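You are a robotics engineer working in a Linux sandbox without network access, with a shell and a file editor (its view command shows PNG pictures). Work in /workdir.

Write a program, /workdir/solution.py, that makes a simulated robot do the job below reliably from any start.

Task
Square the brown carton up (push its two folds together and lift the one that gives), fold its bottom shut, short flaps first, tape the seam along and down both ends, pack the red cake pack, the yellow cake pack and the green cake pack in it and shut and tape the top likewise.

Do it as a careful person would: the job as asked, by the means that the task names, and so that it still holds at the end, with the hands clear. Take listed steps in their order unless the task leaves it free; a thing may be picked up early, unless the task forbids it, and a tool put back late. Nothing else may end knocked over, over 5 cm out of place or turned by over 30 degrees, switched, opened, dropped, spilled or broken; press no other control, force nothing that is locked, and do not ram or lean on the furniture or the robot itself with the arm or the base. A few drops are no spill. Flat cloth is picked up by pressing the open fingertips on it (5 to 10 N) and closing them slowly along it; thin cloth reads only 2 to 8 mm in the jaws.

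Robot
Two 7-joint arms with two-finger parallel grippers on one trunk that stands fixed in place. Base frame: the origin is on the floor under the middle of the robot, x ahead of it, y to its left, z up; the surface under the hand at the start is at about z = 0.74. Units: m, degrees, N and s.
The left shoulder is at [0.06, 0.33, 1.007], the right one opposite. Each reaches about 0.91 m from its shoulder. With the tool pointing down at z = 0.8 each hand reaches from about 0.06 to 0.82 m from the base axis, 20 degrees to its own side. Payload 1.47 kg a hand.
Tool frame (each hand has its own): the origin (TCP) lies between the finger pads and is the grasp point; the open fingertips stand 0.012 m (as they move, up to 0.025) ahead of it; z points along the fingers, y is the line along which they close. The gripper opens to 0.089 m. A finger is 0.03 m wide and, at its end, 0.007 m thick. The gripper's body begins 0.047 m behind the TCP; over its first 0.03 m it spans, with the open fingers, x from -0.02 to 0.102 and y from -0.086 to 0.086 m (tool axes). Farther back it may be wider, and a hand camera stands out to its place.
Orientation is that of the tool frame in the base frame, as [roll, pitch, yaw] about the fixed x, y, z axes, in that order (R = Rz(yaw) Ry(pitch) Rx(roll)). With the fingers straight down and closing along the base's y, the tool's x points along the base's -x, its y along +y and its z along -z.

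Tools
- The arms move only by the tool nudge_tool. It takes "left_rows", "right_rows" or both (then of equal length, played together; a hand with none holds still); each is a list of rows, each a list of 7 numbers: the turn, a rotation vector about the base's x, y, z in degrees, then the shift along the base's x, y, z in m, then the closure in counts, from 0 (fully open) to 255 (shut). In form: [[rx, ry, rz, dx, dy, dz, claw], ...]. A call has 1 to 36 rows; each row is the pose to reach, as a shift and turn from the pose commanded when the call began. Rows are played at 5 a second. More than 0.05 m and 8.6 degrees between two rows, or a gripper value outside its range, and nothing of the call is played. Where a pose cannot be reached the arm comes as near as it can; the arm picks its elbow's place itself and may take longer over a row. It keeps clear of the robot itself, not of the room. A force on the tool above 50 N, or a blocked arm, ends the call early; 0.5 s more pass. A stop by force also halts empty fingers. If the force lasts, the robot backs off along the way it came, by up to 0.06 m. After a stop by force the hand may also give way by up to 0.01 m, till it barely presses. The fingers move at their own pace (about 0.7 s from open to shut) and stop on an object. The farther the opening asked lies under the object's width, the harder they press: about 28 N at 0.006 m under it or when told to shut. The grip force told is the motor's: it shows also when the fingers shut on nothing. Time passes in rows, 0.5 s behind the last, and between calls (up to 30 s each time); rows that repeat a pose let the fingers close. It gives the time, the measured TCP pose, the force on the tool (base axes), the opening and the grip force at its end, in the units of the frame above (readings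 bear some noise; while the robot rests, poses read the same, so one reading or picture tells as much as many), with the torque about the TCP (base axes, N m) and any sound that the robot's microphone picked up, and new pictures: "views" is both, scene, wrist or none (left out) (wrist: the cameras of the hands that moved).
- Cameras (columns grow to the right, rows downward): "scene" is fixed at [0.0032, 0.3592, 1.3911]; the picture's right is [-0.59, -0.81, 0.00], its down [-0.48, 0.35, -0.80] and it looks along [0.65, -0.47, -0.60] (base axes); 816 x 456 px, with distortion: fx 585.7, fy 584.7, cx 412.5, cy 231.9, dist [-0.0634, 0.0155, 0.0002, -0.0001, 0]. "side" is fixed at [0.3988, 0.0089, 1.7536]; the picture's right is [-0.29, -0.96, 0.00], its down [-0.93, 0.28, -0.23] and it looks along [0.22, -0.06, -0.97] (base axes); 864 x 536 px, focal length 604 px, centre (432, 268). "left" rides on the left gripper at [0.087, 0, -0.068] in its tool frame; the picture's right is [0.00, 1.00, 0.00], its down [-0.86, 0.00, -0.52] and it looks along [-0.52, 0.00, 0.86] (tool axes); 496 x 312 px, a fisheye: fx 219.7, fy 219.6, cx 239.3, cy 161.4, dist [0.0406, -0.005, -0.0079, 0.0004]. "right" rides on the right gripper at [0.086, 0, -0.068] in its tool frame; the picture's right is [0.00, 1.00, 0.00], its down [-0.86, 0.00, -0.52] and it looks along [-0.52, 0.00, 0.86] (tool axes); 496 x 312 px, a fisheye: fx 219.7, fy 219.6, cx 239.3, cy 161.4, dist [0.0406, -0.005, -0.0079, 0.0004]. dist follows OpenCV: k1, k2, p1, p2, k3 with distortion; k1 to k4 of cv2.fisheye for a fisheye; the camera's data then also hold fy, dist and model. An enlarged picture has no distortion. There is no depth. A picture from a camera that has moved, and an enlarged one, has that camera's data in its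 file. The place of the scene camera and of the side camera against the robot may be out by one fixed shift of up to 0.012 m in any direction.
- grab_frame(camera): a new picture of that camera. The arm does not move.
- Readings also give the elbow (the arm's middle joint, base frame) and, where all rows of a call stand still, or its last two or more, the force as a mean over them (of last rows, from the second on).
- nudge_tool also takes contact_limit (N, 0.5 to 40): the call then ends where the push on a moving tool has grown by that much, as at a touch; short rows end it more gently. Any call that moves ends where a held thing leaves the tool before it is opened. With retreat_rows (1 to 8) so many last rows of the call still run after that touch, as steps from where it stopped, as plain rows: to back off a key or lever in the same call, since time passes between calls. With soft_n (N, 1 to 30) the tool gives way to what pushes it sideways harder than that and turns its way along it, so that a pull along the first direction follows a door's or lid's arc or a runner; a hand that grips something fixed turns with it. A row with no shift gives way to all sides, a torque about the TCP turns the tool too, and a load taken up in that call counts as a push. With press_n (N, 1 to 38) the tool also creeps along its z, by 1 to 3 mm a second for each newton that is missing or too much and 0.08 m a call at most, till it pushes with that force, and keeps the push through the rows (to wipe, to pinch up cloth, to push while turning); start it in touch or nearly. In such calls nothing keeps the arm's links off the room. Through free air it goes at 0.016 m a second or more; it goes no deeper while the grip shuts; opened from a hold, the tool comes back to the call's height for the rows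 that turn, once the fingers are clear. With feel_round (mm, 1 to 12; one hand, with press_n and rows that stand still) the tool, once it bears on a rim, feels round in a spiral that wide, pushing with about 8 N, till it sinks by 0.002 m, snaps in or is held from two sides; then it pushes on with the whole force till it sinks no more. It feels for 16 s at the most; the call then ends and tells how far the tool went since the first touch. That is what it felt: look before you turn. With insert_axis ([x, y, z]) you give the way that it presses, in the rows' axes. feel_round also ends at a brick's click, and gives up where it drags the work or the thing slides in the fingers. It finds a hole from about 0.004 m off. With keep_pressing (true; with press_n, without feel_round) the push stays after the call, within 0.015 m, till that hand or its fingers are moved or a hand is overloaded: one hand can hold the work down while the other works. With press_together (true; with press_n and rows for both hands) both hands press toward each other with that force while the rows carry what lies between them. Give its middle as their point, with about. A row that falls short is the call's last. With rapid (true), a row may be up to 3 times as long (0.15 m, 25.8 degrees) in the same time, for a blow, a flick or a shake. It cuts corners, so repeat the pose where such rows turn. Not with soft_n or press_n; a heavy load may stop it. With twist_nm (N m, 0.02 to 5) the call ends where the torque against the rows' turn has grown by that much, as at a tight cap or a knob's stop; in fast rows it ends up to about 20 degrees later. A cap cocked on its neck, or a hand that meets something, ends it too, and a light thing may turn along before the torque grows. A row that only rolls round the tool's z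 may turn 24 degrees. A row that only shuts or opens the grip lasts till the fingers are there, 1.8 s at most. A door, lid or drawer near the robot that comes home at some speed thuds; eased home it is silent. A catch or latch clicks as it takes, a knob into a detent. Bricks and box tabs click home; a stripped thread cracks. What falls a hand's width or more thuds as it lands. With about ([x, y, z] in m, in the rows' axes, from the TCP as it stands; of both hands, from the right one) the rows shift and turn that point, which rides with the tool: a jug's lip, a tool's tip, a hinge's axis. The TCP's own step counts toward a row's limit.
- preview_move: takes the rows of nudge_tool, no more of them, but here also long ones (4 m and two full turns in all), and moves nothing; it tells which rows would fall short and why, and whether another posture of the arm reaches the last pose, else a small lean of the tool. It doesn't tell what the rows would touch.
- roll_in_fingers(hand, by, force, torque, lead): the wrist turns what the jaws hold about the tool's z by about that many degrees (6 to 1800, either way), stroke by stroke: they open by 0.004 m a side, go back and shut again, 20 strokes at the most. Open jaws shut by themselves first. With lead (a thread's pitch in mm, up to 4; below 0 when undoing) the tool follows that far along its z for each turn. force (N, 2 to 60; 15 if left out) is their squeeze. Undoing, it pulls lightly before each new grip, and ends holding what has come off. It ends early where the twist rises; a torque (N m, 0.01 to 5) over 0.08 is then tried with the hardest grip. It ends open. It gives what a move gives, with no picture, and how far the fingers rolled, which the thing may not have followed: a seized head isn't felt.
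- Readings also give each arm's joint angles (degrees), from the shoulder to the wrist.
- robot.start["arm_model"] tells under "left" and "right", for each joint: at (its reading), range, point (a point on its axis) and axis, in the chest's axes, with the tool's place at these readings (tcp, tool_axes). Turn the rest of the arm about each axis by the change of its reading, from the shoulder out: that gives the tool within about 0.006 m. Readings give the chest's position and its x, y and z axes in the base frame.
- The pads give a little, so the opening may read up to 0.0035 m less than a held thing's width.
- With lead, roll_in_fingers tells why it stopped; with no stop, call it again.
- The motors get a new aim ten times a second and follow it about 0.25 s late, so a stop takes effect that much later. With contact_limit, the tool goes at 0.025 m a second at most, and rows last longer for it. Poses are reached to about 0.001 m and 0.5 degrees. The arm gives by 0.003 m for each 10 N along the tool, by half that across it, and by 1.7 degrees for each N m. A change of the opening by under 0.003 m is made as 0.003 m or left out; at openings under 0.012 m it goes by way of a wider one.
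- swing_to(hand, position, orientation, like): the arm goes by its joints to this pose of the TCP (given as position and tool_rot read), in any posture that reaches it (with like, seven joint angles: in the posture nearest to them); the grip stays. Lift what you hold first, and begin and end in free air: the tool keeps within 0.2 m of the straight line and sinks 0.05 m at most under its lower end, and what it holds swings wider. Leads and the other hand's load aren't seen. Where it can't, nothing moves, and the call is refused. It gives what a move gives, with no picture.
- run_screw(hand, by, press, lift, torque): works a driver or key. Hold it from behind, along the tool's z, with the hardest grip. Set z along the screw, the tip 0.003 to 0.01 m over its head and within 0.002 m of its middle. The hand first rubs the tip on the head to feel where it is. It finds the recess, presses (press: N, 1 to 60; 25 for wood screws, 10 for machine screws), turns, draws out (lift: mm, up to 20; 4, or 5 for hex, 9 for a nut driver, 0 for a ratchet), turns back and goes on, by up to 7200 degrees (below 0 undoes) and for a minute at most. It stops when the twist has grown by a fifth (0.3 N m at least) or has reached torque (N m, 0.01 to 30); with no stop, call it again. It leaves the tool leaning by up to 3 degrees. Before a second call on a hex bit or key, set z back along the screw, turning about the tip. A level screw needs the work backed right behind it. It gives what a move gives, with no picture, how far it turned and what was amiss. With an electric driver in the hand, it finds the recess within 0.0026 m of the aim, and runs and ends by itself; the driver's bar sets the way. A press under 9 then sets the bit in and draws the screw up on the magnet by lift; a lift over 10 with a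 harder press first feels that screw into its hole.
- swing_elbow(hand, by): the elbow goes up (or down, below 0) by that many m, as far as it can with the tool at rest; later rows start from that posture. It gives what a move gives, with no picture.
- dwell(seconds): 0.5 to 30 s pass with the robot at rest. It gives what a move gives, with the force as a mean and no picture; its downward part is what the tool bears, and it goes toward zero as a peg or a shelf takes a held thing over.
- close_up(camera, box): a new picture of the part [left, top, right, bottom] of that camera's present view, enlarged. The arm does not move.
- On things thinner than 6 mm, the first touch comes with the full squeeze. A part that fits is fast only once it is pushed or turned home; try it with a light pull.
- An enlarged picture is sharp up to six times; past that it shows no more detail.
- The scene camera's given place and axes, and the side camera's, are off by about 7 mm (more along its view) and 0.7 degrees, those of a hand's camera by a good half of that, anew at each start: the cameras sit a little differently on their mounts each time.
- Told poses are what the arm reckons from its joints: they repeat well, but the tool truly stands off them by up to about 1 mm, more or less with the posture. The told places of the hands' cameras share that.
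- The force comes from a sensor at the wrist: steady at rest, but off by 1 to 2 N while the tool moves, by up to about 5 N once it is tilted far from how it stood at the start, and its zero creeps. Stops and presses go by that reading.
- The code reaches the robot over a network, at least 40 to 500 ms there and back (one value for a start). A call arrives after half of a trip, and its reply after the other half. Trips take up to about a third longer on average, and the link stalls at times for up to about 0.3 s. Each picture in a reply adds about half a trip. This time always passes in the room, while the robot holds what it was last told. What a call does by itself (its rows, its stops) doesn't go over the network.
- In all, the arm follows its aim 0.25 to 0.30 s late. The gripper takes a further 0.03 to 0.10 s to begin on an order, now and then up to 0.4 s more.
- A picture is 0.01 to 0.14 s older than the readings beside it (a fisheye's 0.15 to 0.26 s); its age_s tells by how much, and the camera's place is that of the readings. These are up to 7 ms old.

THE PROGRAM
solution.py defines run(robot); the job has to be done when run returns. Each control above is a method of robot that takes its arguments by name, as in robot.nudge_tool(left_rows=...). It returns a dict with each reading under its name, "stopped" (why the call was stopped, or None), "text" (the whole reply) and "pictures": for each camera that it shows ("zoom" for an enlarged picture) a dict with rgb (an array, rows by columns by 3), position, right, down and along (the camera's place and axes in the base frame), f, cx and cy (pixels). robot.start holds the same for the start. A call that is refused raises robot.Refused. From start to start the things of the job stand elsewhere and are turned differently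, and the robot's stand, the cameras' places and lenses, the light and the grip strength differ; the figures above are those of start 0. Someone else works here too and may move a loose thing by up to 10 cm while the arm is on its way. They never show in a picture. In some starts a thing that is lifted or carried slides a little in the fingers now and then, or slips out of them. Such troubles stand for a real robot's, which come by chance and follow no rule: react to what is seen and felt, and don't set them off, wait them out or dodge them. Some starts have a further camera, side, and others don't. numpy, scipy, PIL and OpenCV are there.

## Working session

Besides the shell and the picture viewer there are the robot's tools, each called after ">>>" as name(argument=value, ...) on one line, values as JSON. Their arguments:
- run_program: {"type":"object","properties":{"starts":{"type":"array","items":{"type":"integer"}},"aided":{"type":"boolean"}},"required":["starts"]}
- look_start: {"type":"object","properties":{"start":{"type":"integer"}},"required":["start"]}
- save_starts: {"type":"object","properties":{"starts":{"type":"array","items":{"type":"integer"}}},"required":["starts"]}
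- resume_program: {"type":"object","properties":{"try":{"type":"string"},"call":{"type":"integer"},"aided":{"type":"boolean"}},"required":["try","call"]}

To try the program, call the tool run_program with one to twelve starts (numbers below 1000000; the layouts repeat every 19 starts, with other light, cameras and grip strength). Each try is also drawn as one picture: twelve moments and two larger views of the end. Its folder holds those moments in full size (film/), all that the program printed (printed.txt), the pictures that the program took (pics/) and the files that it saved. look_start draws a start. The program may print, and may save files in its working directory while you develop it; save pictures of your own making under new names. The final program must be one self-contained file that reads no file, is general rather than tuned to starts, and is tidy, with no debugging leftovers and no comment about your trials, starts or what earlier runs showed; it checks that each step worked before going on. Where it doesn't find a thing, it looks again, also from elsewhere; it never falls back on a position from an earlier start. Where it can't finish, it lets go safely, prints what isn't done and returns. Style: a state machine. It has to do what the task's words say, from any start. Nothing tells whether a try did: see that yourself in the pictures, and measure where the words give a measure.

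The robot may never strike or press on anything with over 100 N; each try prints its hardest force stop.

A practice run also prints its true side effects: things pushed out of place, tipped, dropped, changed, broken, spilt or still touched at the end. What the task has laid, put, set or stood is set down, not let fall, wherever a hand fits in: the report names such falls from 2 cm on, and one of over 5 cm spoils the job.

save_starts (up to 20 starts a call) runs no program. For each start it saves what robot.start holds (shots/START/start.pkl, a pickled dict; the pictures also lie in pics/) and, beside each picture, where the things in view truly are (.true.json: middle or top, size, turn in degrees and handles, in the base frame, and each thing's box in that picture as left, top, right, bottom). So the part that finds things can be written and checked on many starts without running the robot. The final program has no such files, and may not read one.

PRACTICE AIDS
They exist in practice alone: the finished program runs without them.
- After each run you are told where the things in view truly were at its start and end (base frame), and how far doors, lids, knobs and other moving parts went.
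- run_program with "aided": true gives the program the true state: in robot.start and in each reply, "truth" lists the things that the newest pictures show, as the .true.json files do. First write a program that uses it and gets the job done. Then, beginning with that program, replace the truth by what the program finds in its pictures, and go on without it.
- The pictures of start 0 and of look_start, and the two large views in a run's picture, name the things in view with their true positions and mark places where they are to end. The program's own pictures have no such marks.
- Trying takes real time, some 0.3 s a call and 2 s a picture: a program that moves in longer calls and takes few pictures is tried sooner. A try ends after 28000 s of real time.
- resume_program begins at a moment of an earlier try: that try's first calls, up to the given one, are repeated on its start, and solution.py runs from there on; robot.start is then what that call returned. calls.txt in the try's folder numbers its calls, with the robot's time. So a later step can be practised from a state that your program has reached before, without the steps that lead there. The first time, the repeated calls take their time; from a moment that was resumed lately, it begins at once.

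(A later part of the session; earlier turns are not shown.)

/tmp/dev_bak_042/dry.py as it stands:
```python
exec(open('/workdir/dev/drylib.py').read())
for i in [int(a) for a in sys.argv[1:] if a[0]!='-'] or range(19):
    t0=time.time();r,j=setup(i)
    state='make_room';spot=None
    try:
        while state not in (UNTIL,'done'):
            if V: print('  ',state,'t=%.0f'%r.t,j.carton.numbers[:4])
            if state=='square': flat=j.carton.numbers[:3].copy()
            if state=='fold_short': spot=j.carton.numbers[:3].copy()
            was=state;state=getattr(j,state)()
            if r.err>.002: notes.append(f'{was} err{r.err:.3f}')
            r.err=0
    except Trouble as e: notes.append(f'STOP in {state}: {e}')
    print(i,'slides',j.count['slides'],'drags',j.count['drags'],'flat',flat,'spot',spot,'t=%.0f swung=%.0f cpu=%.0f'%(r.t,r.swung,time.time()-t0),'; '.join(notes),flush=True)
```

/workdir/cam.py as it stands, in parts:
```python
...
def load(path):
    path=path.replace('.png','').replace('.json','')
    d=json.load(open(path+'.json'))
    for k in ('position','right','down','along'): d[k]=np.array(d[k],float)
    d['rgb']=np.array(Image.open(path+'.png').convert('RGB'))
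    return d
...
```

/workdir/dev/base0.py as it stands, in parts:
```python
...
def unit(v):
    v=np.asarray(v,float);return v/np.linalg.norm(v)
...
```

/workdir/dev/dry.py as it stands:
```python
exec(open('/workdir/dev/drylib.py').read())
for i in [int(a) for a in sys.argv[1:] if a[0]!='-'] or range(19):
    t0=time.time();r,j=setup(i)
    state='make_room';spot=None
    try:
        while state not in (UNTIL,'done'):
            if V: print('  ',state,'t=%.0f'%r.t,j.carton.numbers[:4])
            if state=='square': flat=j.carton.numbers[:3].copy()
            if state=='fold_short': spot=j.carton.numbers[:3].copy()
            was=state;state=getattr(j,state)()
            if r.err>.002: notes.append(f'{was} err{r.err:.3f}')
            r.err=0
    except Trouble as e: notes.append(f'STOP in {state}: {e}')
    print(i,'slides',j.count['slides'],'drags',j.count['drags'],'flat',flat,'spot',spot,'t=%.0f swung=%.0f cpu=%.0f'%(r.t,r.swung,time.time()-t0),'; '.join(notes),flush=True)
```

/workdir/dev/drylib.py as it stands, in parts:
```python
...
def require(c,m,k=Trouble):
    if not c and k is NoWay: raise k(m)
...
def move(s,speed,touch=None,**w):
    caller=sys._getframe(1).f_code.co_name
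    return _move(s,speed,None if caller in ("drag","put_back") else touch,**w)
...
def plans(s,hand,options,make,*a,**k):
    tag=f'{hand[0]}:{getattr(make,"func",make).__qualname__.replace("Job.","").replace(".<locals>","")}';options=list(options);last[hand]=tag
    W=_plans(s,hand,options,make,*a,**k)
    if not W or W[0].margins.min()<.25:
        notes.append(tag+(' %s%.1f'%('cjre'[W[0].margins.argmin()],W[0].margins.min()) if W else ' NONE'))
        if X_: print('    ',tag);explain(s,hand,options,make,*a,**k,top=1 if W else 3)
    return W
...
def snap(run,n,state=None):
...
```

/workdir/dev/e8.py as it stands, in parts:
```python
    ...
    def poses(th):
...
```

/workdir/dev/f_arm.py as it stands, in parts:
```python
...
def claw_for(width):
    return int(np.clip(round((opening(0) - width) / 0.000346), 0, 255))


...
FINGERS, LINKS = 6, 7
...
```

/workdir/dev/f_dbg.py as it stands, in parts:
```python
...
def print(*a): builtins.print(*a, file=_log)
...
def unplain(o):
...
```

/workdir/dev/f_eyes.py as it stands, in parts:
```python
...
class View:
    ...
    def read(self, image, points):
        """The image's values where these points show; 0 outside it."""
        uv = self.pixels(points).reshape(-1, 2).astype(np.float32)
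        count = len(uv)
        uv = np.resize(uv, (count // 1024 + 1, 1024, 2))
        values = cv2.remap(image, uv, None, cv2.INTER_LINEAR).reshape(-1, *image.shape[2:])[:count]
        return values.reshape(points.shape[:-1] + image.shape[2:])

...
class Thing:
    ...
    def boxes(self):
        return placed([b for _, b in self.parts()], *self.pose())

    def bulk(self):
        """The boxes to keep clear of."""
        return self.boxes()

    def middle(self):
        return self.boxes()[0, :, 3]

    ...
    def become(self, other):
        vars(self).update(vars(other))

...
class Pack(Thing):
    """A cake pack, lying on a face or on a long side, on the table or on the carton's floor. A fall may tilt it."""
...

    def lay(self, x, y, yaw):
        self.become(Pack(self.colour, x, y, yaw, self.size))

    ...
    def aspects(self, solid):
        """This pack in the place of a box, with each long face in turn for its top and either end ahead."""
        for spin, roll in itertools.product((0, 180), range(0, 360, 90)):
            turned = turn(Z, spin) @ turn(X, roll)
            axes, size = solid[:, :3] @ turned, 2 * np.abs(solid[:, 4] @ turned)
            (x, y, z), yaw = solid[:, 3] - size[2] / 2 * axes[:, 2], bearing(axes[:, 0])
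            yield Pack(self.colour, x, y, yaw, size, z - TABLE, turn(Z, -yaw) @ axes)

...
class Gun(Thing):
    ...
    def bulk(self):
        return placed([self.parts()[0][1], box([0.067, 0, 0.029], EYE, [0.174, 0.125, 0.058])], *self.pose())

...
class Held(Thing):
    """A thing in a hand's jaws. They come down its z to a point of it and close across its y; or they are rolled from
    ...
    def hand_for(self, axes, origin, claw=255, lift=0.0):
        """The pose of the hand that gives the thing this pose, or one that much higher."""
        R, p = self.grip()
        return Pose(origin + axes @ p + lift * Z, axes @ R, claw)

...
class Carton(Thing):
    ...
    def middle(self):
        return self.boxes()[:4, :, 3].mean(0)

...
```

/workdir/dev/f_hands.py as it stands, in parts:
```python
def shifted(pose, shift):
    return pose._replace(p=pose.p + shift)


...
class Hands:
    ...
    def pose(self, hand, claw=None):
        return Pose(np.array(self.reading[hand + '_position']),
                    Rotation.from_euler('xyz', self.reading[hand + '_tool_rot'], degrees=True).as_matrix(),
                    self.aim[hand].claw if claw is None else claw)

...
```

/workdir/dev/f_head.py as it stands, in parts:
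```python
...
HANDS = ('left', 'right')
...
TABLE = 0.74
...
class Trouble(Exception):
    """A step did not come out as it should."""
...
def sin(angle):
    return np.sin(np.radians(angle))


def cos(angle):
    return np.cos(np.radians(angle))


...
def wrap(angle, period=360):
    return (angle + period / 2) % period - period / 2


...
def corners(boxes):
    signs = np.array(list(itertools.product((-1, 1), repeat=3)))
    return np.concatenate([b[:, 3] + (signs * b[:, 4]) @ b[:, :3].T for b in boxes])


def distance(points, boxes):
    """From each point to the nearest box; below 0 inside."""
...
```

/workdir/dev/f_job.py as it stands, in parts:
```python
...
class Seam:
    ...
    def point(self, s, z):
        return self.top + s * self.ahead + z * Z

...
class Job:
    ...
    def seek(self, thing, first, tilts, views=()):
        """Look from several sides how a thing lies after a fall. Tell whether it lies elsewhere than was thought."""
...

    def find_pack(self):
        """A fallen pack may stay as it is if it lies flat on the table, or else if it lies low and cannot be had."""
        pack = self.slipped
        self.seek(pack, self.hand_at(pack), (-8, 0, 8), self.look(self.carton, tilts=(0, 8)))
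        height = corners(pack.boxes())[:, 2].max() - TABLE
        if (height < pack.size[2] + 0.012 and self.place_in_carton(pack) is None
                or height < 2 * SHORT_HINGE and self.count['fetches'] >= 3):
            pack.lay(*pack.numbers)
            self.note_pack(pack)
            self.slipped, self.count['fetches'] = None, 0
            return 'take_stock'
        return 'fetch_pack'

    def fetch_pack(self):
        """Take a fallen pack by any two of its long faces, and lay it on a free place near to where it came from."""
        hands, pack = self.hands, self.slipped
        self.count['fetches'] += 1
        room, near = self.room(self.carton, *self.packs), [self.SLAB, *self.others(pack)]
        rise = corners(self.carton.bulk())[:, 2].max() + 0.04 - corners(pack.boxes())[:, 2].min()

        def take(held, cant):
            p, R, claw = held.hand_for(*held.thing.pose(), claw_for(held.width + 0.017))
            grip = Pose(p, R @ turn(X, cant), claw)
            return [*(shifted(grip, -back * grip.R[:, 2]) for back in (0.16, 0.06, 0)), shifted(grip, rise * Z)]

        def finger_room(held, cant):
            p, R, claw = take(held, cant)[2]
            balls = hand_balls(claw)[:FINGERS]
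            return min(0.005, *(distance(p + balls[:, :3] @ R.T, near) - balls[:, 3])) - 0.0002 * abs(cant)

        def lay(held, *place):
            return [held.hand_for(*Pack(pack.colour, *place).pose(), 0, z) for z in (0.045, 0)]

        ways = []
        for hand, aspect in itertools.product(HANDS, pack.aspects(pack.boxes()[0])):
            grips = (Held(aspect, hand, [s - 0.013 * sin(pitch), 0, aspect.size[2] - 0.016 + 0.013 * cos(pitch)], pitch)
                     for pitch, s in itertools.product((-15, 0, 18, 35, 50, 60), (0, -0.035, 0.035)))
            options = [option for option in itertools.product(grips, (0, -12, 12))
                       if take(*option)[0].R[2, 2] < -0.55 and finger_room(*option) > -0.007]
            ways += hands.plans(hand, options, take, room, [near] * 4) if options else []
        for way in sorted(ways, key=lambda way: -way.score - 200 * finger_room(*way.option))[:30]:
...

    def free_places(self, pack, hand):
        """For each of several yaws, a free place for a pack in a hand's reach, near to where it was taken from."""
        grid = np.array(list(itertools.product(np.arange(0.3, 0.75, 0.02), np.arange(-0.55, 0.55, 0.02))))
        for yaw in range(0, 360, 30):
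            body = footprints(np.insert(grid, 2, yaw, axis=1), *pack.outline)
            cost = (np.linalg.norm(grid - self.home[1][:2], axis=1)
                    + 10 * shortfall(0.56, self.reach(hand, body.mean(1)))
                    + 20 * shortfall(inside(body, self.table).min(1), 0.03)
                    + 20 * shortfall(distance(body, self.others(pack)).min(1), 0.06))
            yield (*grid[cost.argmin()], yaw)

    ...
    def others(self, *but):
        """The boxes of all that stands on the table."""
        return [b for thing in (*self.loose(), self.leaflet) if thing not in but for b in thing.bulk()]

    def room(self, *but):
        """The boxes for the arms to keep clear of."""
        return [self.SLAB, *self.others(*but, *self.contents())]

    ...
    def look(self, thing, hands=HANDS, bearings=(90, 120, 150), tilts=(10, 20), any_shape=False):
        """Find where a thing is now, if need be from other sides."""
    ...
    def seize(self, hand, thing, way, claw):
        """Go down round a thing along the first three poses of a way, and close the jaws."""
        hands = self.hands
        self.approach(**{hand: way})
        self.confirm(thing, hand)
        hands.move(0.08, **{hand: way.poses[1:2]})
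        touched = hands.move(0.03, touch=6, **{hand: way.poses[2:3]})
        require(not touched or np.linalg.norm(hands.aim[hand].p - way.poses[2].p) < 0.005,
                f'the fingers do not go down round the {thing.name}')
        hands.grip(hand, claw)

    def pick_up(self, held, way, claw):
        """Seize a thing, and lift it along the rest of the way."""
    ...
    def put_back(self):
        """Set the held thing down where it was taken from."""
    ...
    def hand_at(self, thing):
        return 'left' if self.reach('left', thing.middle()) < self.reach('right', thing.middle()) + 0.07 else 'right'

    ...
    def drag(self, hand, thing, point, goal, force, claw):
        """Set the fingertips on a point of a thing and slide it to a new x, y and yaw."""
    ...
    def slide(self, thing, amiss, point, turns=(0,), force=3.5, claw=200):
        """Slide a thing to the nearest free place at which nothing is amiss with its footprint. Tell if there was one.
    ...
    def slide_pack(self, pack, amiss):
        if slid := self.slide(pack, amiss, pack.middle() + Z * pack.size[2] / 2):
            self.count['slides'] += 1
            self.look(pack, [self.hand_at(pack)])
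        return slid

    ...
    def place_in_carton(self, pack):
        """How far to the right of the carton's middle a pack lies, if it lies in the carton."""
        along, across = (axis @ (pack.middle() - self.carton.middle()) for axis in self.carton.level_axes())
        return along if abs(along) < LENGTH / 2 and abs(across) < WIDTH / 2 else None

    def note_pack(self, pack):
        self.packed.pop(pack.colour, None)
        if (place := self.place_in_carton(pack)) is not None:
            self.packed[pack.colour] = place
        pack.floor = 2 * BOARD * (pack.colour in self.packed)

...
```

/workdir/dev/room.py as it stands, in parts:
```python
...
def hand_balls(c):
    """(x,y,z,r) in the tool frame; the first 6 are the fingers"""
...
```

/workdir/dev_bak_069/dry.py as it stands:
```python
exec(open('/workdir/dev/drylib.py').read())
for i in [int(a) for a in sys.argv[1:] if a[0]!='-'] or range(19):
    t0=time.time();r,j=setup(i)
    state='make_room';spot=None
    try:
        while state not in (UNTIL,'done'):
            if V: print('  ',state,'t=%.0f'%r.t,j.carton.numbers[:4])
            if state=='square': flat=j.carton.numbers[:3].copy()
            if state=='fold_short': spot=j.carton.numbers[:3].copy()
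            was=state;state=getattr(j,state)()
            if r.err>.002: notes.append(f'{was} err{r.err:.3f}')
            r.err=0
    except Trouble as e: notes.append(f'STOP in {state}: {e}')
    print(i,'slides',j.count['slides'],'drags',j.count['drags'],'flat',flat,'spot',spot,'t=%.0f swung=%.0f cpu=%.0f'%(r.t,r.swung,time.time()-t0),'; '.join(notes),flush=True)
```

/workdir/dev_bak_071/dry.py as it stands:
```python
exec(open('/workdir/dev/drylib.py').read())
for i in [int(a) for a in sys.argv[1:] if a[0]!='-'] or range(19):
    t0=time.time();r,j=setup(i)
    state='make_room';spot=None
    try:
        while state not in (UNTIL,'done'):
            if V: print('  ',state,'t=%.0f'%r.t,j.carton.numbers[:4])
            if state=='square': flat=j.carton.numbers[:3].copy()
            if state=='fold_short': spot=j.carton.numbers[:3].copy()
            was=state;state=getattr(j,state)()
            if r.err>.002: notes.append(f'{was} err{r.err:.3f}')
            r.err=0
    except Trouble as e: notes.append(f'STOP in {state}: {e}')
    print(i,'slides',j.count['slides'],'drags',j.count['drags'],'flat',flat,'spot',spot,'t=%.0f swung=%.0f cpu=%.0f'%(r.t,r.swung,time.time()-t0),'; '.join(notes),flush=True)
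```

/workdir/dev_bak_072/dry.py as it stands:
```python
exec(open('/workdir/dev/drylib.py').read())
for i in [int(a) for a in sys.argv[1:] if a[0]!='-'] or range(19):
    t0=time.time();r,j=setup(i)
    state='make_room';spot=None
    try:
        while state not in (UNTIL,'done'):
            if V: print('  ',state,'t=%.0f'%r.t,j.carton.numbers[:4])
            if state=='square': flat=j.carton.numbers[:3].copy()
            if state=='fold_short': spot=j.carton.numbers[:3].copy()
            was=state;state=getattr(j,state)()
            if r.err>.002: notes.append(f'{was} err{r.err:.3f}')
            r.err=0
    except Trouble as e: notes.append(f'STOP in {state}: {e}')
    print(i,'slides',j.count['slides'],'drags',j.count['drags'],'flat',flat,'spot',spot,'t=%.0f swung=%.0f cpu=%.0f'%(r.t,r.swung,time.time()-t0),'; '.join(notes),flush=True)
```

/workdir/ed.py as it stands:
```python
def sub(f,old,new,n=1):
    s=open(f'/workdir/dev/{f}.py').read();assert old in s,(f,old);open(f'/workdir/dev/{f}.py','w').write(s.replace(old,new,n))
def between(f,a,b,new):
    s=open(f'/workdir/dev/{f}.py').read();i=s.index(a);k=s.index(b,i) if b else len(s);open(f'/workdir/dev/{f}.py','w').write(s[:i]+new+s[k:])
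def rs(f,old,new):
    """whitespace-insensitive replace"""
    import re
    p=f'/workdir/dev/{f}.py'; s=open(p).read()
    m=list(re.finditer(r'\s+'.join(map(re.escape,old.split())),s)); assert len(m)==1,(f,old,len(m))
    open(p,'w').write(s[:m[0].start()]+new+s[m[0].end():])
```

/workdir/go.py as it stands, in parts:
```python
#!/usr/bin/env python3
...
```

```bash
cd /workdir && python3 - <<'EOF'
from ed import *
between('f_job','    def find_pack(self):','    def free_places(self','''    def find_pack(self):
        """A fallen pack may stay if it lies flat: on the table, or in the carton if it cannot be had out again."""
        pack = self.slipped
        self.seek(pack, self.hand_at(pack), (-8, 0, 8), self.look(self.carton, tilts=(0, 8)))
        if abs(pack.tilt[2, 0]) < sin(6) and pack.middle()[2] < TABLE + 0.042:
            pack.lay(*pack.middle()[:2], pack.numbers[2])
            self.note_pack(pack)
            if pack.colour not in self.packed or self.count['fetches'] >= 2:
                self.slipped, self.count['fetches'] = None, 0
                return 'take_stock'
            del self.packed[pack.colour]
        return 'fetch_pack'

    def pack_grasps(self, pack):
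        """Ways to take a fallen pack by any two of its long faces, those with most room for the fingers first."""
        rise = corners(self.carton.bulk())[:, 2].max() + 0.04 - corners(pack.boxes())[:, 2].min()
        around, ways = [self.SLAB, *self.others(pack)], []

        def take(held):
            grip = held.hand_for(*held.thing.pose(), claw_for(held.width + 0.017))
            return [shifted(grip, z * Z - back * grip.R[:, 2])
                    for back, z in ((0.04, 0.12), (0.04, 0), (0, 0), (0, rise))]

        def finger_room(held):
            p, R, claw = take(held)[2]
            balls = hand_balls(claw)[:FINGERS]
            return min(0.005, *(distance(p + balls[:, :3] @ R.T, around) - balls[:, 3]))

        for hand, aspect in itertools.product(HANDS, pack.aspects(pack.boxes()[0])):
            grips = (Held(aspect, hand, [s - 0.013 * sin(pitch), 0, aspect.size[2] - 0.015 + 0.013 * cos(pitch)], pitch)
                     for pitch, s in itertools.product((-30, -15, 0, 18, 35, 50, 60), (0, -0.025, 0.025, -0.05, 0.05)))
            if options := [(held,) for held in grips if take(held)[0].R[2, 2] < -0.55 and finger_room(held) > -0.007]:
                ways += self.hands.plans(hand, options, take, self.room(pack))
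        return sorted(ways, key=lambda way: 10 * abs(way.option[0].point[0]) - 200 * finger_room(*way.option) - way.score)

    def fetch_pack(self):
        """Lay a fallen pack on a free place. One that is wedged in the carton is first drawn toward its middle."""
        hands, pack = self.hands, self.slipped
        self.count['fetches'] += 1

        def lay(*place):
            return [held.hand_for(*Pack(pack.colour, *place).pose(), 0, z) for z in (0.045, 0)]

        for way in self.pack_grasps(pack)[:30]:
            held, = way.option
            if downs := hands.plans(held.hand, self.free_places(pack, held.hand), lay, self.room(pack)):
                pack.become(held.thing)
                held.thing, self.home = pack, Pack(pack.colour, *downs[0].option).pose()
                self.pick_up(held, way, claw_for(held.width - 0.004))
                self.put_back()
                return 'find_pack'
        require(self.place_in_carton(pack) is not None, f'no hand has a clear way to the fallen {pack.name}', NoWay)
        inward = 0.03 * unit((self.carton.middle() - pack.middle()) * [1, 1, 0])
        self.drag('right', pack, pack.top(), pack.numbers + inward, 3.5, 200)
        return 'find_pack'

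''')
sub('f_job',"self.slide(pack, amiss, pack.middle() + Z * pack.size[2] / 2)","self.slide(pack, amiss, pack.top())")
sub('f_eyes',"""    def lay(self, x, y, yaw):
        self.become(Pack(""","""    def top(self):
        return self.middle() + self.size[2] / 2 * self.pose()[0][:, 2]

    def lay(self, x, y, yaw):
        self.become(Pack(""")
sub('f_job',"""        hands.move(0.08, **{hand: way.poses[1:2]})
        touched = hands.move(0.03, touch=6, **{hand: way.poses[2:3]})
""","""        touched = hands.move(0.03, touch=6, **{hand: way.poses[1:3]})
""")
EOF
cat > dev/k5.py <<'EOF'
"""k5.py RUN_k : plan the fetch of the fallen packs"""
exec(open('/workdir/dev/drylib.py').read())
for c in pickle.load(open(f'/workdir/v/fallen_{sys.argv[1]}.pkl','rb')):
    if not c['pack']: print(c['run'],c['n'],'none');continue
    if sys.argv[2:] and sys.argv[2][0]!='-' and str(c['n']) not in sys.argv[2:]: continue
    n=max(x['n'] for x in load(c['run']) if x['kind']=='state' and x['state']=='find_pack' and x['n']<=c['n'])
    r,j,_=snap(c['run'],n,'find_pack');p=j.slipped;p.become(unplain(c['pack']));j.carton=unplain(c['carton']);j.seek=j.look=lambda *a,**k:0;j.count['fetches']=0
    if j.find_pack()!='fetch_pack': continue
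    h=corners(p.boxes())[:,2].max()-TABLE;s=j.place_in_carton(p)
    t0=time.time();pk=j.pick_up;msg='drag'
    def pick(held,way,claw):
        global msg
        msg=f'{held.hand[0]} w{held.width:.3f} p{held.pitch} s{held.point[0]:.3f} z{way.poses[0].R[2,2]:.2f} c{way.margins[0]:.2f}';raise Trouble('')
    j.pick_up=pick
    d=f"{c['run'][9:]} {c['n']} h{h:.3f} t{np.degrees(np.arccos(p.tilt[2,2])):.0f} in {s if s is None else round(s,3)} rel{wrap(p.numbers[2]-j.carton.numbers[2],180):.0f} n{len(j.packed)}"
    try: j.fetch_pack()
    except Trouble as e: msg+=' '+str(e)
    print(d,'|',msg)
EOF
export OMP_NUM_THREADS=1; (timeout 550 python3 dev/k5.py 072_0 > v/k6a.txt &  timeout 550 python3 dev/k5.py 072_1 > v/k6b.txt; wait); sort v/k6a.txt v/k6b.txt
```

```text
278 413 h0.044 t0 in 0.012 rel-90 n0 | l w0.056 p18 s-0.004 z-0.95 c0.10 
278 568 h0.097 t22 in 0.013 rel-34 n1 | r w0.056 p0 s0.000 z-0.93 c0.21 
279 640 h0.107 t28 in 0.017 rel15 n1 | drag
280 406 h0.077 t17 in 0.035 rel1 n0 | r w0.056 p-15 s0.053 z-0.99 c-0.16 
280 438 h0.078 t17 in 0.035 rel1 n0 | r w0.056 p-15 s0.053 z-1.00 c-0.14 
280 464 h0.077 t17 in 0.035 rel1 n0 | r w0.056 p-15 s0.053 z-1.00 c-0.15 
280 648 h0.106 t31 in 0.026 rel-3 n1 | drag
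280 670 h0.102 t30 in 0.026 rel-3 n1 | drag
280 692 h0.103 t30 in 0.026 rel-4 n1 | drag
280 723 h0.103 t30 in 0.026 rel-3 n1 | drag
280 754 h0.102 t29 in 0.025 rel-1 n1 | drag
280 779 h0.102 t31 in 0.025 rel-1 n1 | drag
281 522 h0.044 t0 in -0.021 rel81 n0 | r w0.056 p0 s-0.025 z-1.00 c0.03 
281 555 h0.044 t0 in -0.02 rel82 n0 | r w0.056 p-15 s-0.047 z-0.97 c0.17 
281 699 h0.095 t27 in -0.003 rel42 n1 | r w0.056 p-15 s-0.022 z-0.93 c-0.13 
282 536 h0.044 t0 in -0.019 rel88 n1 | l w0.056 p18 s-0.004 z-0.95 c-0.02 
282 562 h0.044 t0 in -0.021 rel89 n1 | r w0.056 p-15 s-0.047 z-0.97 c0.04 
282 585 h0.044 t0 in -0.02 rel88 n1 | r w0.056 p-15 s-0.047 z-0.97 c0.10 
282 773 h0.107 t32 in 0.021 rel-1 n2 | r w0.056 p-15 s0.053 z-0.93 c-0.08 
282 800 h0.108 t34 in 0.02 rel-1 n2 | r w0.056 p18 s-0.029 z-0.92 c-0.11 
282 830 h0.121 t52 in 0.017 rel-0 n2 | r w0.038 p18 s-0.029 z-0.74 c0.13 
282 860 h0.120 t52 in 0.02 rel1 n2 | l w0.038 p0 s-0.050 z-0.62 c0.11 
282 891 h0.098 t24 in 0.023 rel2 n2 | drag
282 924 h0.098 t24 in 0.023 rel1 n2 | drag
283 411 h0.044 t0 in -0.034 rel88 n0 | drag
283 436 h0.044 t0 in -0.037 rel87 n0 | drag
283 602 h0.150 t55 in -0.071 rel89 n1 | drag
283 636 h0.149 t54 in -0.069 rel90 n1 | drag
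283 669 h0.148 t54 in -0.07 rel90 n1 | drag
283 700 h0.148 t54 in -0.07 rel-89 n1 | drag
283 732 h0.148 t54 in -0.069 rel-90 n1 | drag
283 766 h0.150 t54 in -0.069 rel89 n1 | drag
284 587 h0.149 t56 in -0.039 rel-66 n1 | r w0.038 p60 s-0.061 z-1.00 c0.51 
284 749 h0.110 t32 in 0.025 rel4 n2 | r w0.056 p-30 s0.057 z-0.99 c0.04 
286 393 h0.044 t0 in 0.006 rel90 n0 | l w0.056 p35 s0.043 z-0.82 c0.06 
286 669 h0.044 t0 in -0.015 rel88 n2 | drag
286 691 h0.044 t0 in -0.018 rel89 n2 | drag
286 716 h0.044 t0 in -0.019 rel89 n2 | drag
286 739 h0.044 t0 in -0.019 rel88 n2 | drag
287 393 h0.044 t0 in -0.018 rel-86 n0 | l w0.056 p0 s-0.025 z-1.00 c0.14 
288 507 h0.044 t0 in -0.005 rel88 n0 | r w0.056 p0 s-0.025 z-1.00 c0.27 
288 722 h0.044 t0 in -0.041 rel-86 n1 | drag
288 752 h0.044 t0 in -0.055 rel-82 n1 | drag
288 784 h0.044 t0 in -0.066 rel-77 n1 | drag
288 817 h0.044 t0 in -0.067 rel-75 n1 | drag
288 953 h0.207 t2 in -0.102 rel82 n2 | l w0.056 p18 s-0.004 z-0.95 c1.50 
289 624 h0.044 t0 in -0.04 rel71 n1 | r w0.056 p0 s-0.050 z-1.00 c-0.10 
```

```bash
cd /workdir && export OMP_NUM_THREADS=1; (timeout 500 python3 dev/dry.py 4 9 14 2>&1 | tail -3 | cut -c1-220 & timeout 500 python3 dev/dry.py 0 13 17 2>&1 | tail -3 | cut -c1-220; wait); ./go.py -xx_pack
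```

```text
4 slides 1 drags 1 flat [  0.53  -0.12 -85.  ] spot [  0.53  -0.13 -72.  ] t=879 swung=6936 cpu=80 r:pack.way_to r0.0; r:pack.way_to NONE
9 slides 0 drags 1 flat [  0.5   -0.12 -85.  ] spot [  0.5   -0.13 -72.  ] t=873 swung=7057 cpu=83 l:carry.make c0.2; r:pack.way_to NONE
14 slides 1 drags 1 flat [  0.58  -0.08 -85.  ] spot [  0.58  -0.1  -72.  ] t=880 swung=7137 cpu=78 r:pack.way_to NONE; l:pack.way_to NONE; r:pack.way_to NONE; r:pack.way_to NONE
0 slides 0 drags 1 flat [  0.5   -0.14 -85.  ] spot [  0.5   -0.14 -72.  ] t=867 swung=7168 cpu=88 r:pack.way_to NONE; r:pack.way_to NONE
13 slides 3 drags 1 flat [  0.53  -0.12 -85.  ] spot [  0.53  -0.13 -72.  ] t=936 swung=7616 cpu=96 r:pack.way_to NONE; l:pack.way_to NONE; r:pack.way_to NONE
17 slides 0 drags 1 flat [  0.43  -0.08 -90.  ] spot [  0.5   -0.13 -72.  ] t=892 swung=7719 cpu=82 r:carry.make c0.1; r:push_pack.back c0.1; pair l:push_pack.push 0.1; r:pack.way_to NONE
```

>>> run_program(starts=[290,291,292,293,294,295,296,297,298,299,300,301], aided=true)

```text
start 290: the program ran to its end; ended at 2171 s after 1060 calls; force stops 0; side effects: order bean was dropped, not set down; picture: runs/073_start290/film.png
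truly, at the start (base frame, m): brown carton middle [0.473, -0.106, 0.742], turned -49.0 degrees; red cake pack middle [0.358, 0.261, 0.759], turned 76.0 degrees; brown carton inside top [0.443, -0.132, 0.823], turned -49.0 degrees; yellow cake pack middle [0.488, 0.196, 0.759], turned -111.0 degrees; green cake pack middle [0.647, 0.263, 0.759], turned 25.0 degrees; brown carton left wall middle [0.456, -0.087, 0.748], turned to 2.0 degrees (shut 90.0, open 0.0); brown carton left bottom flap middle [0.394, -0.141, 0.748], turned to 0.0 degrees (shut 90.0, open 0.0); brown carton front bottom flap middle [0.408, -0.162, 0.742], turned to 0.0 degrees (shut 90.0, open 0.0); brown carton left top flap middle [0.518, -0.032, 0.748], turned to 0.0 degrees (shut 90.0, open 0.0); brown carton front top flap middle [0.538, -0.049, 0.742], turned to 0.0 degrees (shut 90.0, open 0.0); brown carton back wall middle [0.578, -0.226, 0.751], turned to 178.0 degrees (shut 90.0, open 0.0); brown carton back bottom flap middle [0.513, -0.283, 0.751], turned to 0.0 degrees (shut 90.0, open 0.0); brown carton back top flap middle [0.643, -0.169, 0.751], turned to 0.0 degrees (shut 90.0, open 0.0)
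truly, at the end (base frame, m): brown carton middle [0.572, -0.107, 0.787], turned -71.0 degrees; red cake pack middle [0.522, -0.208, 0.766], turned 21.0 degrees; brown carton inside top [0.495, -0.134, 0.748], turned -71.0 degrees; yellow cake pack middle [0.47, -0.055, 0.775], turned -159.0 degrees; green cake pack middle [0.49, -0.143, 0.765], turned 19.0 degrees; brown carton left top flap middle [0.475, -0.073, 0.829], turned to 90.0 degrees (shut 90.0, open 0.0); brown carton right top flap middle [0.516, -0.199, 0.829], turned to 90.0 degrees (shut 90.0, open 0.0); brown carton left wall middle [0.46, -0.035, 0.787], turned to 88.3 degrees (shut 90.0, open 0.0); brown carton right wall middle [0.53, -0.237, 0.787], turned to 88.3 degrees (shut 90.0, open 0.0); brown carton back top flap middle [0.457, -0.152, 0.833], turned to 90.3 degrees (shut 90.0, open 0.0); brown carton front top flap middle [0.534, -0.121, 0.833], turned to 90.3 degrees (shut 90.0, open 0.0); brown carton back wall middle [0.419, -0.165, 0.787], turned to 91.7 degrees (shut 90.0, open 0.0); brown carton left bottom flap middle [0.475, -0.073, 0.745], turned to 89.7 degrees (shut 90.0, open 0.0); blue tape gun middle [0.559, -0.491, 0.769], turned 15.0 degrees; brown carton back bottom flap middle [0.457, -0.152, 0.742], turned to 90.0 degrees (shut 90.0, open 0.0); brown carton front bottom flap middle [0.534, -0.121, 0.742], turned to 90.0 degrees (shut 90.0, open 0.0)
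truly, parts that move: brown carton left wall turns from 90 (shut) to 0 (open) degrees: 2 at the start, 2 to 135 on the way, 88.3 at the end; brown carton left bottom flap turns from 90 (shut) to 0 (open) degrees: 0 at the start, 0 to 121.2 on the way, 89.7 at the end; brown carton front bottom flap turns from 90 (shut) to 0 (open) degrees: 0 at the start, 0 to 90.3 on the way, 90 at the end; brown carton left top flap turns from 90 (shut) to 0 (open) degrees: 0 at the start, -1.4 to 102.9 on the way, 90 at the end; brown carton front top flap turns from 90 (shut) to 0 (open) degrees: 0 at the start, -39.5 to 90.3 on the way, 90.3 at the end; brown carton back wall turns from 90 (shut) to 0 (open) degrees: 178 at the start, 45 to 178 on the way, 91.7 at the end; brown carton back bottom flap turns from 90 (shut) to 0 (open) degrees: 0 at the start, 0 to 90.3 on the way, 90 at the end; brown carton back top flap turns from 90 (shut) to 0 (open) degrees: 0 at the start, -53.5 to 90.3 on the way, 90.3 at the end

start 291: the program ran to its end; ended at 3070 s after 1691 calls; force stops 0; side effects: order gun on the floor; picture: runs/073_start291/film.png
truly, at the start (base frame, m): red cake pack middle [0.495, 0.092, 0.759], turned 39.0 degrees; brown carton inside top [0.562, -0.099, 0.823], turned -108.0 degrees; yellow cake pack middle [0.634, 0.156, 0.759], turned -106.0 degrees; green cake pack middle [0.749, 0.103, 0.759], turned -96.0 degrees; brown carton back bottom flap middle [0.467, -0.236, 0.751], turned to 0.0 degrees (shut 90.0, open 0.0); brown carton right bottom flap middle [0.463, -0.261, 0.745], turned to -0.0 degrees (shut 90.0, open 0.0); brown carton back wall middle [0.549, -0.263, 0.751], turned to 178.0 degrees (shut 90.0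, open 0.0); brown carton front bottom flap middle [0.518, -0.084, 0.742], turned to 0.0 degrees (shut 90.0, open 0.0); brown carton left bottom flap middle [0.529, -0.061, 0.748], turned to 0.0 degrees (shut 90.0, open 0.0); brown carton right wall middle [0.541, -0.287, 0.745], turned to 2.0 degrees (shut 90.0, open 0.0); brown carton left wall middle [0.607, -0.087, 0.748], turned to 2.0 degrees (shut 90.0, open 0.0); brown carton back top flap middle [0.631, -0.29, 0.751], turned to 0.0 degrees (shut 90.0, open 0.0); brown carton right top flap middle [0.62, -0.313, 0.745], turned to -0.0 degrees (shut 90.0, open 0.0); brown carton front top flap middle [0.682, -0.138, 0.742], turned to 0.0 degrees (shut 90.0, open 0.0); brown carton left top flap middle [0.686, -0.113, 0.748], turned to 0.0 degrees (shut 90.0, open 0.0); blue tape gun middle [0.605, -0.461, 0.769], turned -22.0 degrees
truly, at the end (base frame, m): brown carton middle [0.62, -0.106, 0.787], turned -75.0 degrees; red cake pack middle [0.563, -0.21, 0.775], turned 18.0 degrees; brown carton inside top [0.541, -0.128, 0.748], turned -75.0 degrees; yellow cake pack middle [0.522, -0.061, 0.766], turned -166.0 degrees; green cake pack middle [0.54, -0.133, 0.764], turned 16.0 degrees; brown carton back top flap middle [0.502, -0.142, 0.833], turned to 90.3 degrees (shut 90.0, open 0.0); brown carton right top flap middle [0.558, -0.194, 0.829], turned to 90.0 degrees (shut 90.0, open 0.0); brown carton front top flap middle [0.58, -0.117, 0.833], turned to 90.3 degrees (shut 90.0, open 0.0); brown carton left top flap middle [0.524, -0.066, 0.829], turned to 90.0 degrees (shut 90.0, open 0.0); brown carton back wall middle [0.463, -0.153, 0.787], turned to 91.2 degrees (shut 90.0, open 0.0); brown carton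 right wall middle [0.57, -0.233, 0.787], turned to 88.8 degrees (shut 90.0, open 0.0); brown carton left wall middle [0.513, -0.027, 0.787], turned to 88.8 degrees (shut 90.0, open 0.0); brown carton back bottom flap middle [0.502, -0.142, 0.742], turned to 90.0 degrees (shut 90.0, open 0.0); brown carton front bottom flap middle [0.58, -0.117, 0.742], turned to 90.0 degrees (shut 90.0, open 0.0); brown carton left bottom flap middle [0.524, -0.066, 0.745], turned to 89.7 degrees (shut 90.0, open 0.0)
truly, parts that move: brown carton back bottom flap turns from 90 (shut) to 0 (open) degrees: 0 at the start, 0 to 90.3 on the way, 90 at the end; brown carton right bottom flap turns from 90 (shut) to 0 (open) degrees: -0 at the start, -0 to 119.2 on the way, 89.7 at the end; brown carton back wall turns from 90 (shut) to 0 (open) degrees: 178 at the start, 45 to 178 on the way, 91.2 at the end; brown carton front bottom flap turns from 90 (shut) to 0 (open) degrees: 0 at the start, 0 to 90.3 on the way, 90 at the end; brown carton left bottom flap turns from 90 (shut) to 0 (open) degrees: 0 at the start, 0 to 124.7 on the way, 89.7 at the end; brown carton right wall turns from 90 (shut) to 0 (open) degrees: 2 at the start, 2 to 135 on the way, 88.8 at the end; brown carton left wall turns from 90 (shut) to 0 (open) degrees: 2 at the start, 2 to 135 on the way, 88.8 at the end; brown carton back top flap turns from 90 (shut) to 0 (open) degrees: 0 at the start, -49.1 to 90.3 on the way, 90.3 at the end

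start 292: the program ran to its end; ended at 2308 s after 1175 calls; force stops 0; side effects: none; picture: runs/073_start292/film.png
truly, at the start (base frame, m): red cake pack middle [0.493, 0.194, 0.759], turned -112.0 degrees; brown carton inside top [0.572, -0.078, 0.823], turned -104.0 degrees; yellow cake pack middle [0.662, 0.262, 0.759], turned 179.0 degrees; green cake pack middle [0.697, 0.181, 0.759], turned 174.0 degrees; brown carton back bottom flap middle [0.487, -0.221, 0.751], turned to 0.0 degrees (shut 90.0, open 0.0); brown carton right bottom flap middle [0.485, -0.247, 0.745], turned to -0.0 degrees (shut 90.0, open 0.0); brown carton front bottom flap middle [0.527, -0.066, 0.742], turned to 0.0 degrees (shut 90.0, open 0.0); brown carton left bottom flap middle [0.537, -0.043, 0.748], turned to 0.0 degrees (shut 90.0, open 0.0); brown carton back wall middle [0.571, -0.243, 0.751], turned to 178.0 degrees (shut 90.0, open 0.0); brown carton right wall middle [0.565, -0.267, 0.745], turned to 2.0 degrees (shut 90.0, open 0.0); brown carton left wall middle [0.617, -0.063, 0.748], turned to 2.0 degrees (shut 90.0, open 0.0)
truly, at the end (base frame, m): brown carton middle [0.619, -0.107, 0.787], turned -73.0 degrees; red cake pack middle [0.561, -0.206, 0.766], turned 18.0 degrees; brown carton inside top [0.54, -0.13, 0.748], turned -73.0 degrees; yellow cake pack middle [0.515, -0.052, 0.775], turned -162.0 degrees; green cake pack middle [0.544, -0.142, 0.765], turned -164.0 degrees; brown carton left top flap middle [0.522, -0.068, 0.829], turned to 90.0 degrees (shut 90.0, open 0.0); brown carton right top flap middle [0.559, -0.195, 0.829], turned to 90.0 degrees (shut 90.0, open 0.0); brown carton left wall middle [0.51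, -0.03, 0.787], turned to 88.8 degrees (shut 90.0, open 0.0); brown carton right wall middle [0.571, -0.234, 0.787], turned to 88.8 degrees (shut 90.0, open 0.0); brown carton back top flap middle [0.502, -0.145, 0.833], turned to 90.3 degrees (shut 90.0, open 0.0); brown carton front top flap middle [0.58, -0.119, 0.833], turned to 90.3 degrees (shut 90.0, open 0.0); brown carton left bottom flap middle [0.522, -0.068, 0.745], turned to 89.7 degrees (shut 90.0, open 0.0); brown carton back wall middle [0.463, -0.157, 0.787], turned to 91.2 degrees (shut 90.0, open 0.0); blue tape gun middle [0.589, -0.482, 0.769], turned -16.0 degrees; brown carton front bottom flap middle [0.58, -0.119, 0.742], turned to 90.0 degrees (shut 90.0, open 0.0); brown carton back bottom flap middle [0.502, -0.145, 0.742], turned to 90.0 degrees (shut 90.0, open 0.0)
truly, parts that move: brown carton back bottom flap turns from 90 (shut) to 0 (open) degrees: 0 at the start, 0 to 90.3 on the way, 90 at the end; brown carton right bottom flap turns from 90 (shut) to 0 (open) degrees: -0 at the start, -0 to 120.8 on the way, 89.7 at the end; brown carton front bottom flap turns from 90 (shut) to 0 (open) degrees: 0 at the start, 0 to 90.3 on the way, 90 at the end; brown carton left bottom flap turns from 90 (shut) to 0 (open) degrees: 0 at the start, 0 to 122.8 on the way, 89.7 at the end; brown carton back wall turns from 90 (shut) to 0 (open) degrees: 178 at the start, 45 to 178 on the way, 91.2 at the end; brown carton right wall turns from 90 (shut) to 0 (open) degrees: 2 at the start, 2 to 135 on the way, 88.8 at the end; brown carton left wall turns from 90 (shut) to 0 (open) degrees: 2 at the start, 2 to 135 on the way, 88.8 at the end; brown carton back top flap turns from 90 (shut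) to 0 (open) degrees: 0 at the start, -47.6 to 90.3 on the way, 90.3 at the end

start 293: the program ran to its end; ended at 2300 s after 1142 calls; force stops 0; side effects: order sesame was dropped, not set down; picture: runs/073_start293/film.png
truly, at the start (base frame, m): brown carton middle [0.46, -0.169, 0.742], turned -76.0 degrees; red cake pack middle [0.443, 0.039, 0.759], turned -107.0 degrees; brown carton inside top [0.422, -0.178, 0.823], turned -76.0 degrees; yellow cake pack middle [0.556, 0.036, 0.759], turned -109.0 degrees; green cake pack middle [0.781, 0.057, 0.759], turned -73.0 degrees; brown carton back wall middle [0.497, -0.324, 0.751], turned to 178.0 degrees (shut 90.0, open 0.0); brown carton left wall middle [0.454, -0.144, 0.748], turned to 2.0 degrees (shut 90.0, open 0.0); brown carton back bottom flap middle [0.414, -0.344, 0.751], turned to 0.0 degrees (shut 90.0, open 0.0); brown carton left bottom flap middle [0.374, -0.164, 0.748], turned to 0.0 degrees (shut 90.0, open 0.0); brown carton front bottom flap middle [0.376, -0.189, 0.742], turned to 0.0 degrees (shut 90.0, open 0.0); brown carton left top flap middle [0.534, -0.125, 0.748], turned to 0.0 degrees (shut 90.0, open 0.0); brown carton back top flap middle [0.581, -0.304, 0.751], turned to 0.0 degrees (shut 90.0, open 0.0); brown carton front top flap middle [0.544, -0.149, 0.742], turned to 0.0 degrees (shut 90.0, open 0.0)
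truly, at the end (base frame, m): brown carton middle [0.582, -0.103, 0.787], turned -76.0 degrees; red cake pack middle [0.49, -0.049, 0.766], turned -165.0 degrees; brown carton inside top [0.502, -0.123, 0.748], turned -76.0 degrees; yellow cake pack middle [0.524, -0.198, 0.766], turned -165.0 degrees; green cake pack middle [0.509, -0.124, 0.766], turned 12.0 degrees; brown carton right top flap middle [0.518, -0.189, 0.829], turned to 90.0 degrees (shut 90.0, open 0.0); brown carton left top flap middle [0.488, -0.06, 0.829], turned to 90.0 degrees (shut 90.0, open 0.0); brown carton left wall middle [0.477, -0.021, 0.787], turned to 88.5 degrees (shut 90.0, open 0.0); brown carton right wall middle [0.528, -0.228, 0.787], turned to 88.5 degrees (shut 90.0, open 0.0); brown carton back top flap middle [0.463, -0.136, 0.833], turned to 90.3 degrees (shut 90.0, open 0.0); brown carton front top flap middle [0.542, -0.113, 0.833], turned to 90.3 degrees (shut 90.0, open 0.0); brown carton left bottom flap middle [0.488, -0.06, 0.745], turned to 89.7 degrees (shut 90.0, open 0.0); brown carton back wall middle [0.424, -0.146, 0.787], turned to 91.5 degrees (shut 90.0, open 0.0); brown carton back bottom flap middle [0.463, -0.136, 0.742], turned to 90.0 degrees (shut 90.0, open 0.0); brown carton front bottom flap middle [0.542, -0.113, 0.742], turned to 90.0 degrees (shut 90.0, open 0.0); leaflet middle [0.857, -0.253, 0.873], turned -92.0 degrees
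truly, parts that move: brown carton back wall turns from 90 (shut) to 0 (open) degrees: 178 at the start, 45 to 178 on the way, 91.5 at the end; brown carton left wall turns from 90 (shut) to 0 (open) degrees: 2 at the start, 2 to 135 on the way, 88.5 at the end; brown carton back bottom flap turns from 90 (shut) to 0 (open) degrees: 0 at the start, 0 to 90.3 on the way, 90 at the end; brown carton left bottom flap turns from 90 (shut) to 0 (open) degrees: 0 at the start, 0 to 120.6 on the way, 89.7 at the end; brown carton front bottom flap turns from 90 (shut) to 0 (open) degrees: 0 at the start, 0 to 90.3 on the way, 90 at the end; brown carton left top flap turns from 90 (shut) to 0 (open) degrees: 0 at the start, -0.1 to 115.5 on the way, 90 at the end; brown carton back top flap turns from 90 (shut) to 0 (open) degrees: 0 at the start, -54.2 to 90.3 on the way, 90.3 at the end; brown carton front top flap turns from 90 (shut) to 0 (open) degrees: 0 at the start, -41.4 to 90.3 on the way, 90.3 at the end

start 294: the program ran to its end; ended at 2272 s after 1107 calls; force stops 0; side effects: none; picture: runs/073_start294/film.png
truly, at the start (base frame, m): red cake pack middle [0.452, 0.172, 0.759], turned -117.0 degrees; brown carton inside top [0.651, -0.047, 0.823], turned -88.0 degrees; yellow cake pack middle [0.597, 0.147, 0.759], turned 83.0 degrees; green cake pack middle [0.678, 0.295, 0.759], turned 162.0 degrees; brown carton back bottom flap middle [0.61, -0.209, 0.751], turned to 0.0 degrees (shut 90.0, open 0.0); brown carton front bottom flap middle [0.604, -0.049, 0.742], turned to 0.0 degrees (shut 90.0, open 0.0); brown carton left bottom flap middle [0.607, -0.024, 0.748], turned to 0.0 degrees (shut 90.0, open 0.0); brown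 carton right bottom flap middle [0.615, -0.234, 0.745], turned to -0.0 degrees (shut 90.0, open 0.0); brown carton back wall middle [0.696, -0.206, 0.751], turned to 178.0 degrees (shut 90.0, open 0.0); brown carton left wall middle [0.689, -0.021, 0.748], turned to 2.0 degrees (shut 90.0, open 0.0); brown carton right wall middle [0.697, -0.231, 0.745], turned to 2.0 degrees (shut 90.0, open 0.0); brown carton back top flap middle [0.783, -0.203, 0.751], turned to 0.0 degrees (shut 90.0, open 0.0); brown carton left top flap middle [0.772, -0.018, 0.748], turned to 0.0 degrees (shut 90.0, open 0.0); brown carton front top flap middle [0.777, -0.043, 0.742], turned to 0.0 degrees (shut 90.0, open 0.0)
truly, at the end (base frame, m): brown carton middle [0.579, -0.111, 0.787], turned -75.0 degrees; red cake pack middle [0.526, -0.207, 0.766], turned -163.0 degrees; yellow cake pack middle [0.473, -0.063, 0.766], turned 17.0 degrees; green cake pack middle [0.501, -0.134, 0.766], turned -165.0 degrees; brown carton left top flap middle [0.486, -0.07, 0.829], turned to 90.0 degrees (shut 90.0, open 0.0); brown carton right top flap middle [0.517, -0.199, 0.829], turned to 90.0 degrees (shut 90.0, open 0.0); brown carton left wall middle [0.474, -0.031, 0.787], turned to 87.7 degrees (shut 90.0, open 0.0); brown carton right wall middle [0.528, -0.238, 0.787], turned to 87.7 degrees (shut 90.0, open 0.0); brown carton back top flap middle [0.462, -0.148, 0.833], turned to 90.2 degrees (shut 90.0, open 0.0); brown carton front top flap middle [0.54, -0.121, 0.833], turned to 90.3 degrees (shut 90.0, open 0.0); brown carton back wall middle [0.423, -0.158, 0.787], turned to 92.3 degrees (shut 90.0, open 0.0); brown carton left bottom flap middle [0.486, -0.07, 0.745], turned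 to 89.7 degrees (shut 90.0, open 0.0); brown carton back bottom flap middle [0.462, -0.148, 0.742], turned to 90.0 degrees (shut 90.0, open 0.0); brown carton front bottom flap middle [0.54, -0.121, 0.742], turned to 90.0 degrees (shut 90.0, open 0.0); blue tape gun middle [0.7, -0.513, 0.769], turned -16.0 degrees
truly, parts that move: brown carton back bottom flap turns from 90 (shut) to 0 (open) degrees: 0 at the start, -1.2 to 90.3 on the way, 90 at the end; brown carton front bottom flap turns from 90 (shut) to 0 (open) degrees: 0 at the start, -0.5 to 90.3 on the way, 90 at the end; brown carton left bottom flap turns from 90 (shut) to 0 (open) degrees: 0 at the start, 0 to 126.5 on the way, 89.7 at the end; brown carton right bottom flap turns from 90 (shut) to 0 (open) degrees: -0 at the start, -0.1 to 116 on the way, 89.7 at the end; brown carton back wall turns from 90 (shut) to 0 (open) degrees: 178 at the start, 45 to 178 on the way, 92.3 at the end; brown carton left wall turns from 90 (shut) to 0 (open) degrees: 2 at the start, 2 to 135 on the way, 87.7 at the end; brown carton right wall turns from 90 (shut) to 0 (open) degrees: 2 at the start, 2 to 135 on the way, 87.7 at the end; brown carton back top flap turns from 90 (shut) to 0 (open) degrees: 0 at the start, -52.3 to 90.3 on the way, 90.2 at the end

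start 295: the program ran to its end; ended at 2707 s after 1289 calls; force stops 0; side effects: order walnut was dropped, not set down; picture: runs/073_start295/film.png
truly, at the start (base frame, m): brown carton middle [0.495, -0.132, 0.742], turned -22.0 degrees; red cake pack middle [0.407, 0.19, 0.759], turned 179.0 degrees; brown carton inside top [0.48, -0.169, 0.823], turned -22.0 degrees; yellow cake pack middle [0.399, 0.062, 0.759], turned -86.0 degrees; green cake pack middle [0.648, 0.099, 0.759], turned 130.0 degrees; brown carton back bottom flap middle [0.611, -0.273, 0.751], turned to 0.0 degrees (shut 90.0, open 0.0); brown carton back wall middle [0.643, -0.193, 0.751], turned to 178.0 degrees (shut 90.0, open 0.0); blue tape gun middle [0.59, -0.49, 0.769], turned 10.0 degrees; brown carton front bottom flap middle [0.463, -0.212, 0.742], turned to 0.0 degrees (shut 90.0, open 0.0); brown carton left bottom flap middle [0.441, -0.199, 0.748], turned to 0.0 degrees (shut 90.0, open 0.0); brown carton back top flap middle [0.676, -0.113, 0.751], turned to 0.0 degrees (shut 90.0, open 0.0); brown carton right top flap middle [0.698, -0.126, 0.745], turned to -0.0 degrees (shut 90.0, open 0.0); brown carton left wall middle [0.472, -0.123, 0.748], turned to 2.0 degrees (shut 90.0, open 0.0); brown carton front top flap middle [0.528, -0.052, 0.742], turned to 0.0 degrees (shut 90.0, open 0.0); brown carton left top flap middle [0.503, -0.047, 0.748], turned to 0.0 degrees (shut 90.0, open 0.0); leaflet middle [0.898, -0.104, 0.873], turned -94.0 degrees
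truly, at the end (base frame, m): brown carton middle [0.57, -0.086, 0.787], turned -74.0 degrees; red cake pack middle [0.516, -0.183, 0.766], turned -163.0 degrees; brown carton inside top [0.491, -0.108, 0.748], turned -74.0 degrees; yellow cake pack middle [0.482, -0.035, 0.766], turned -163.0 degrees; green cake pack middle [0.494, -0.111, 0.766], turned -164.0 degrees; brown carton left top flap middle [0.475, -0.046, 0.829], turned to 90.0 degrees (shut 90.0, open 0.0); brown carton right top flap middle [0.509, -0.174, 0.829], turned to 90.0 degrees (shut 90.0, open 0.0); brown carton left wall middle [0.463, -0.007, 0.787], turned to 88.3 degrees (shut 90.0, open 0.0); brown carton right wall middle [0.52, -0.213, 0.787], turned to 88.3 degrees (shut 90.0, open 0.0); brown carton back top flap middle [0.453, -0.123, 0.833], turned to 90.2 degrees (shut 90.0, open 0.0); brown carton front top flap middle [0.531, -0.097, 0.833], turned to 90.3 degrees (shut 90.0, open 0.0); brown carton left bottom flap middle [0.475, -0.046, 0.745], turned to 89.7 degrees (shut 90.0, open 0.0); brown carton back wall middle [0.414, -0.134, 0.787], turned to 91.7 degrees (shut 90.0, open 0.0); brown carton back bottom flap middle [0.453, -0.123, 0.742], turned to 90.0 degrees (shut 90.0, open 0.0); brown carton front bottom flap middle [0.531, -0.097, 0.742], turned to 90.0 degrees (shut 90.0, open 0.0); blue tape gun middle [0.59, -0.498, 0.769], turned 9.0 degrees
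truly, parts that move: brown carton back bottom flap turns from 90 (shut) to 0 (open) degrees: 0 at the start, 0 to 90.3 on the way, 90 at the end; brown carton back wall turns from 90 (shut) to 0 (open) degrees: 178 at the start, 45 to 178 on the way, 91.7 at the end; brown carton front bottom flap turns from 90 (shut) to 0 (open) degrees: 0 at the start, 0 to 90.3 on the way, 90 at the end; brown carton left bottom flap turns from 90 (shut) to 0 (open) degrees: 0 at the start, 0 to 126 on the way, 89.7 at the end; brown carton back top flap turns from 90 (shut) to 0 (open) degrees: 0 at the start, -56.2 to 90.3 on the way, 90.2 at the end; brown carton right top flap turns from 90 (shut) to 0 (open) degrees: -0 at the start, -0 to 115.9 on the way, 90 at the end; brown carton left wall turns from 90 (shut) to 0 (open) degrees: 2 at the start, 2 to 135 on the way, 88.3 at the end; brown carton front top flap turns from 90 (shut) to 0 (open) degrees: 0 at the start, -34.4 to 90.3 on the way, 90.3 at the end

start 296: the program ran to its end; ended at 2435 s after 1131 calls; force stops 0; side effects: none; picture: runs/073_start296/film.png
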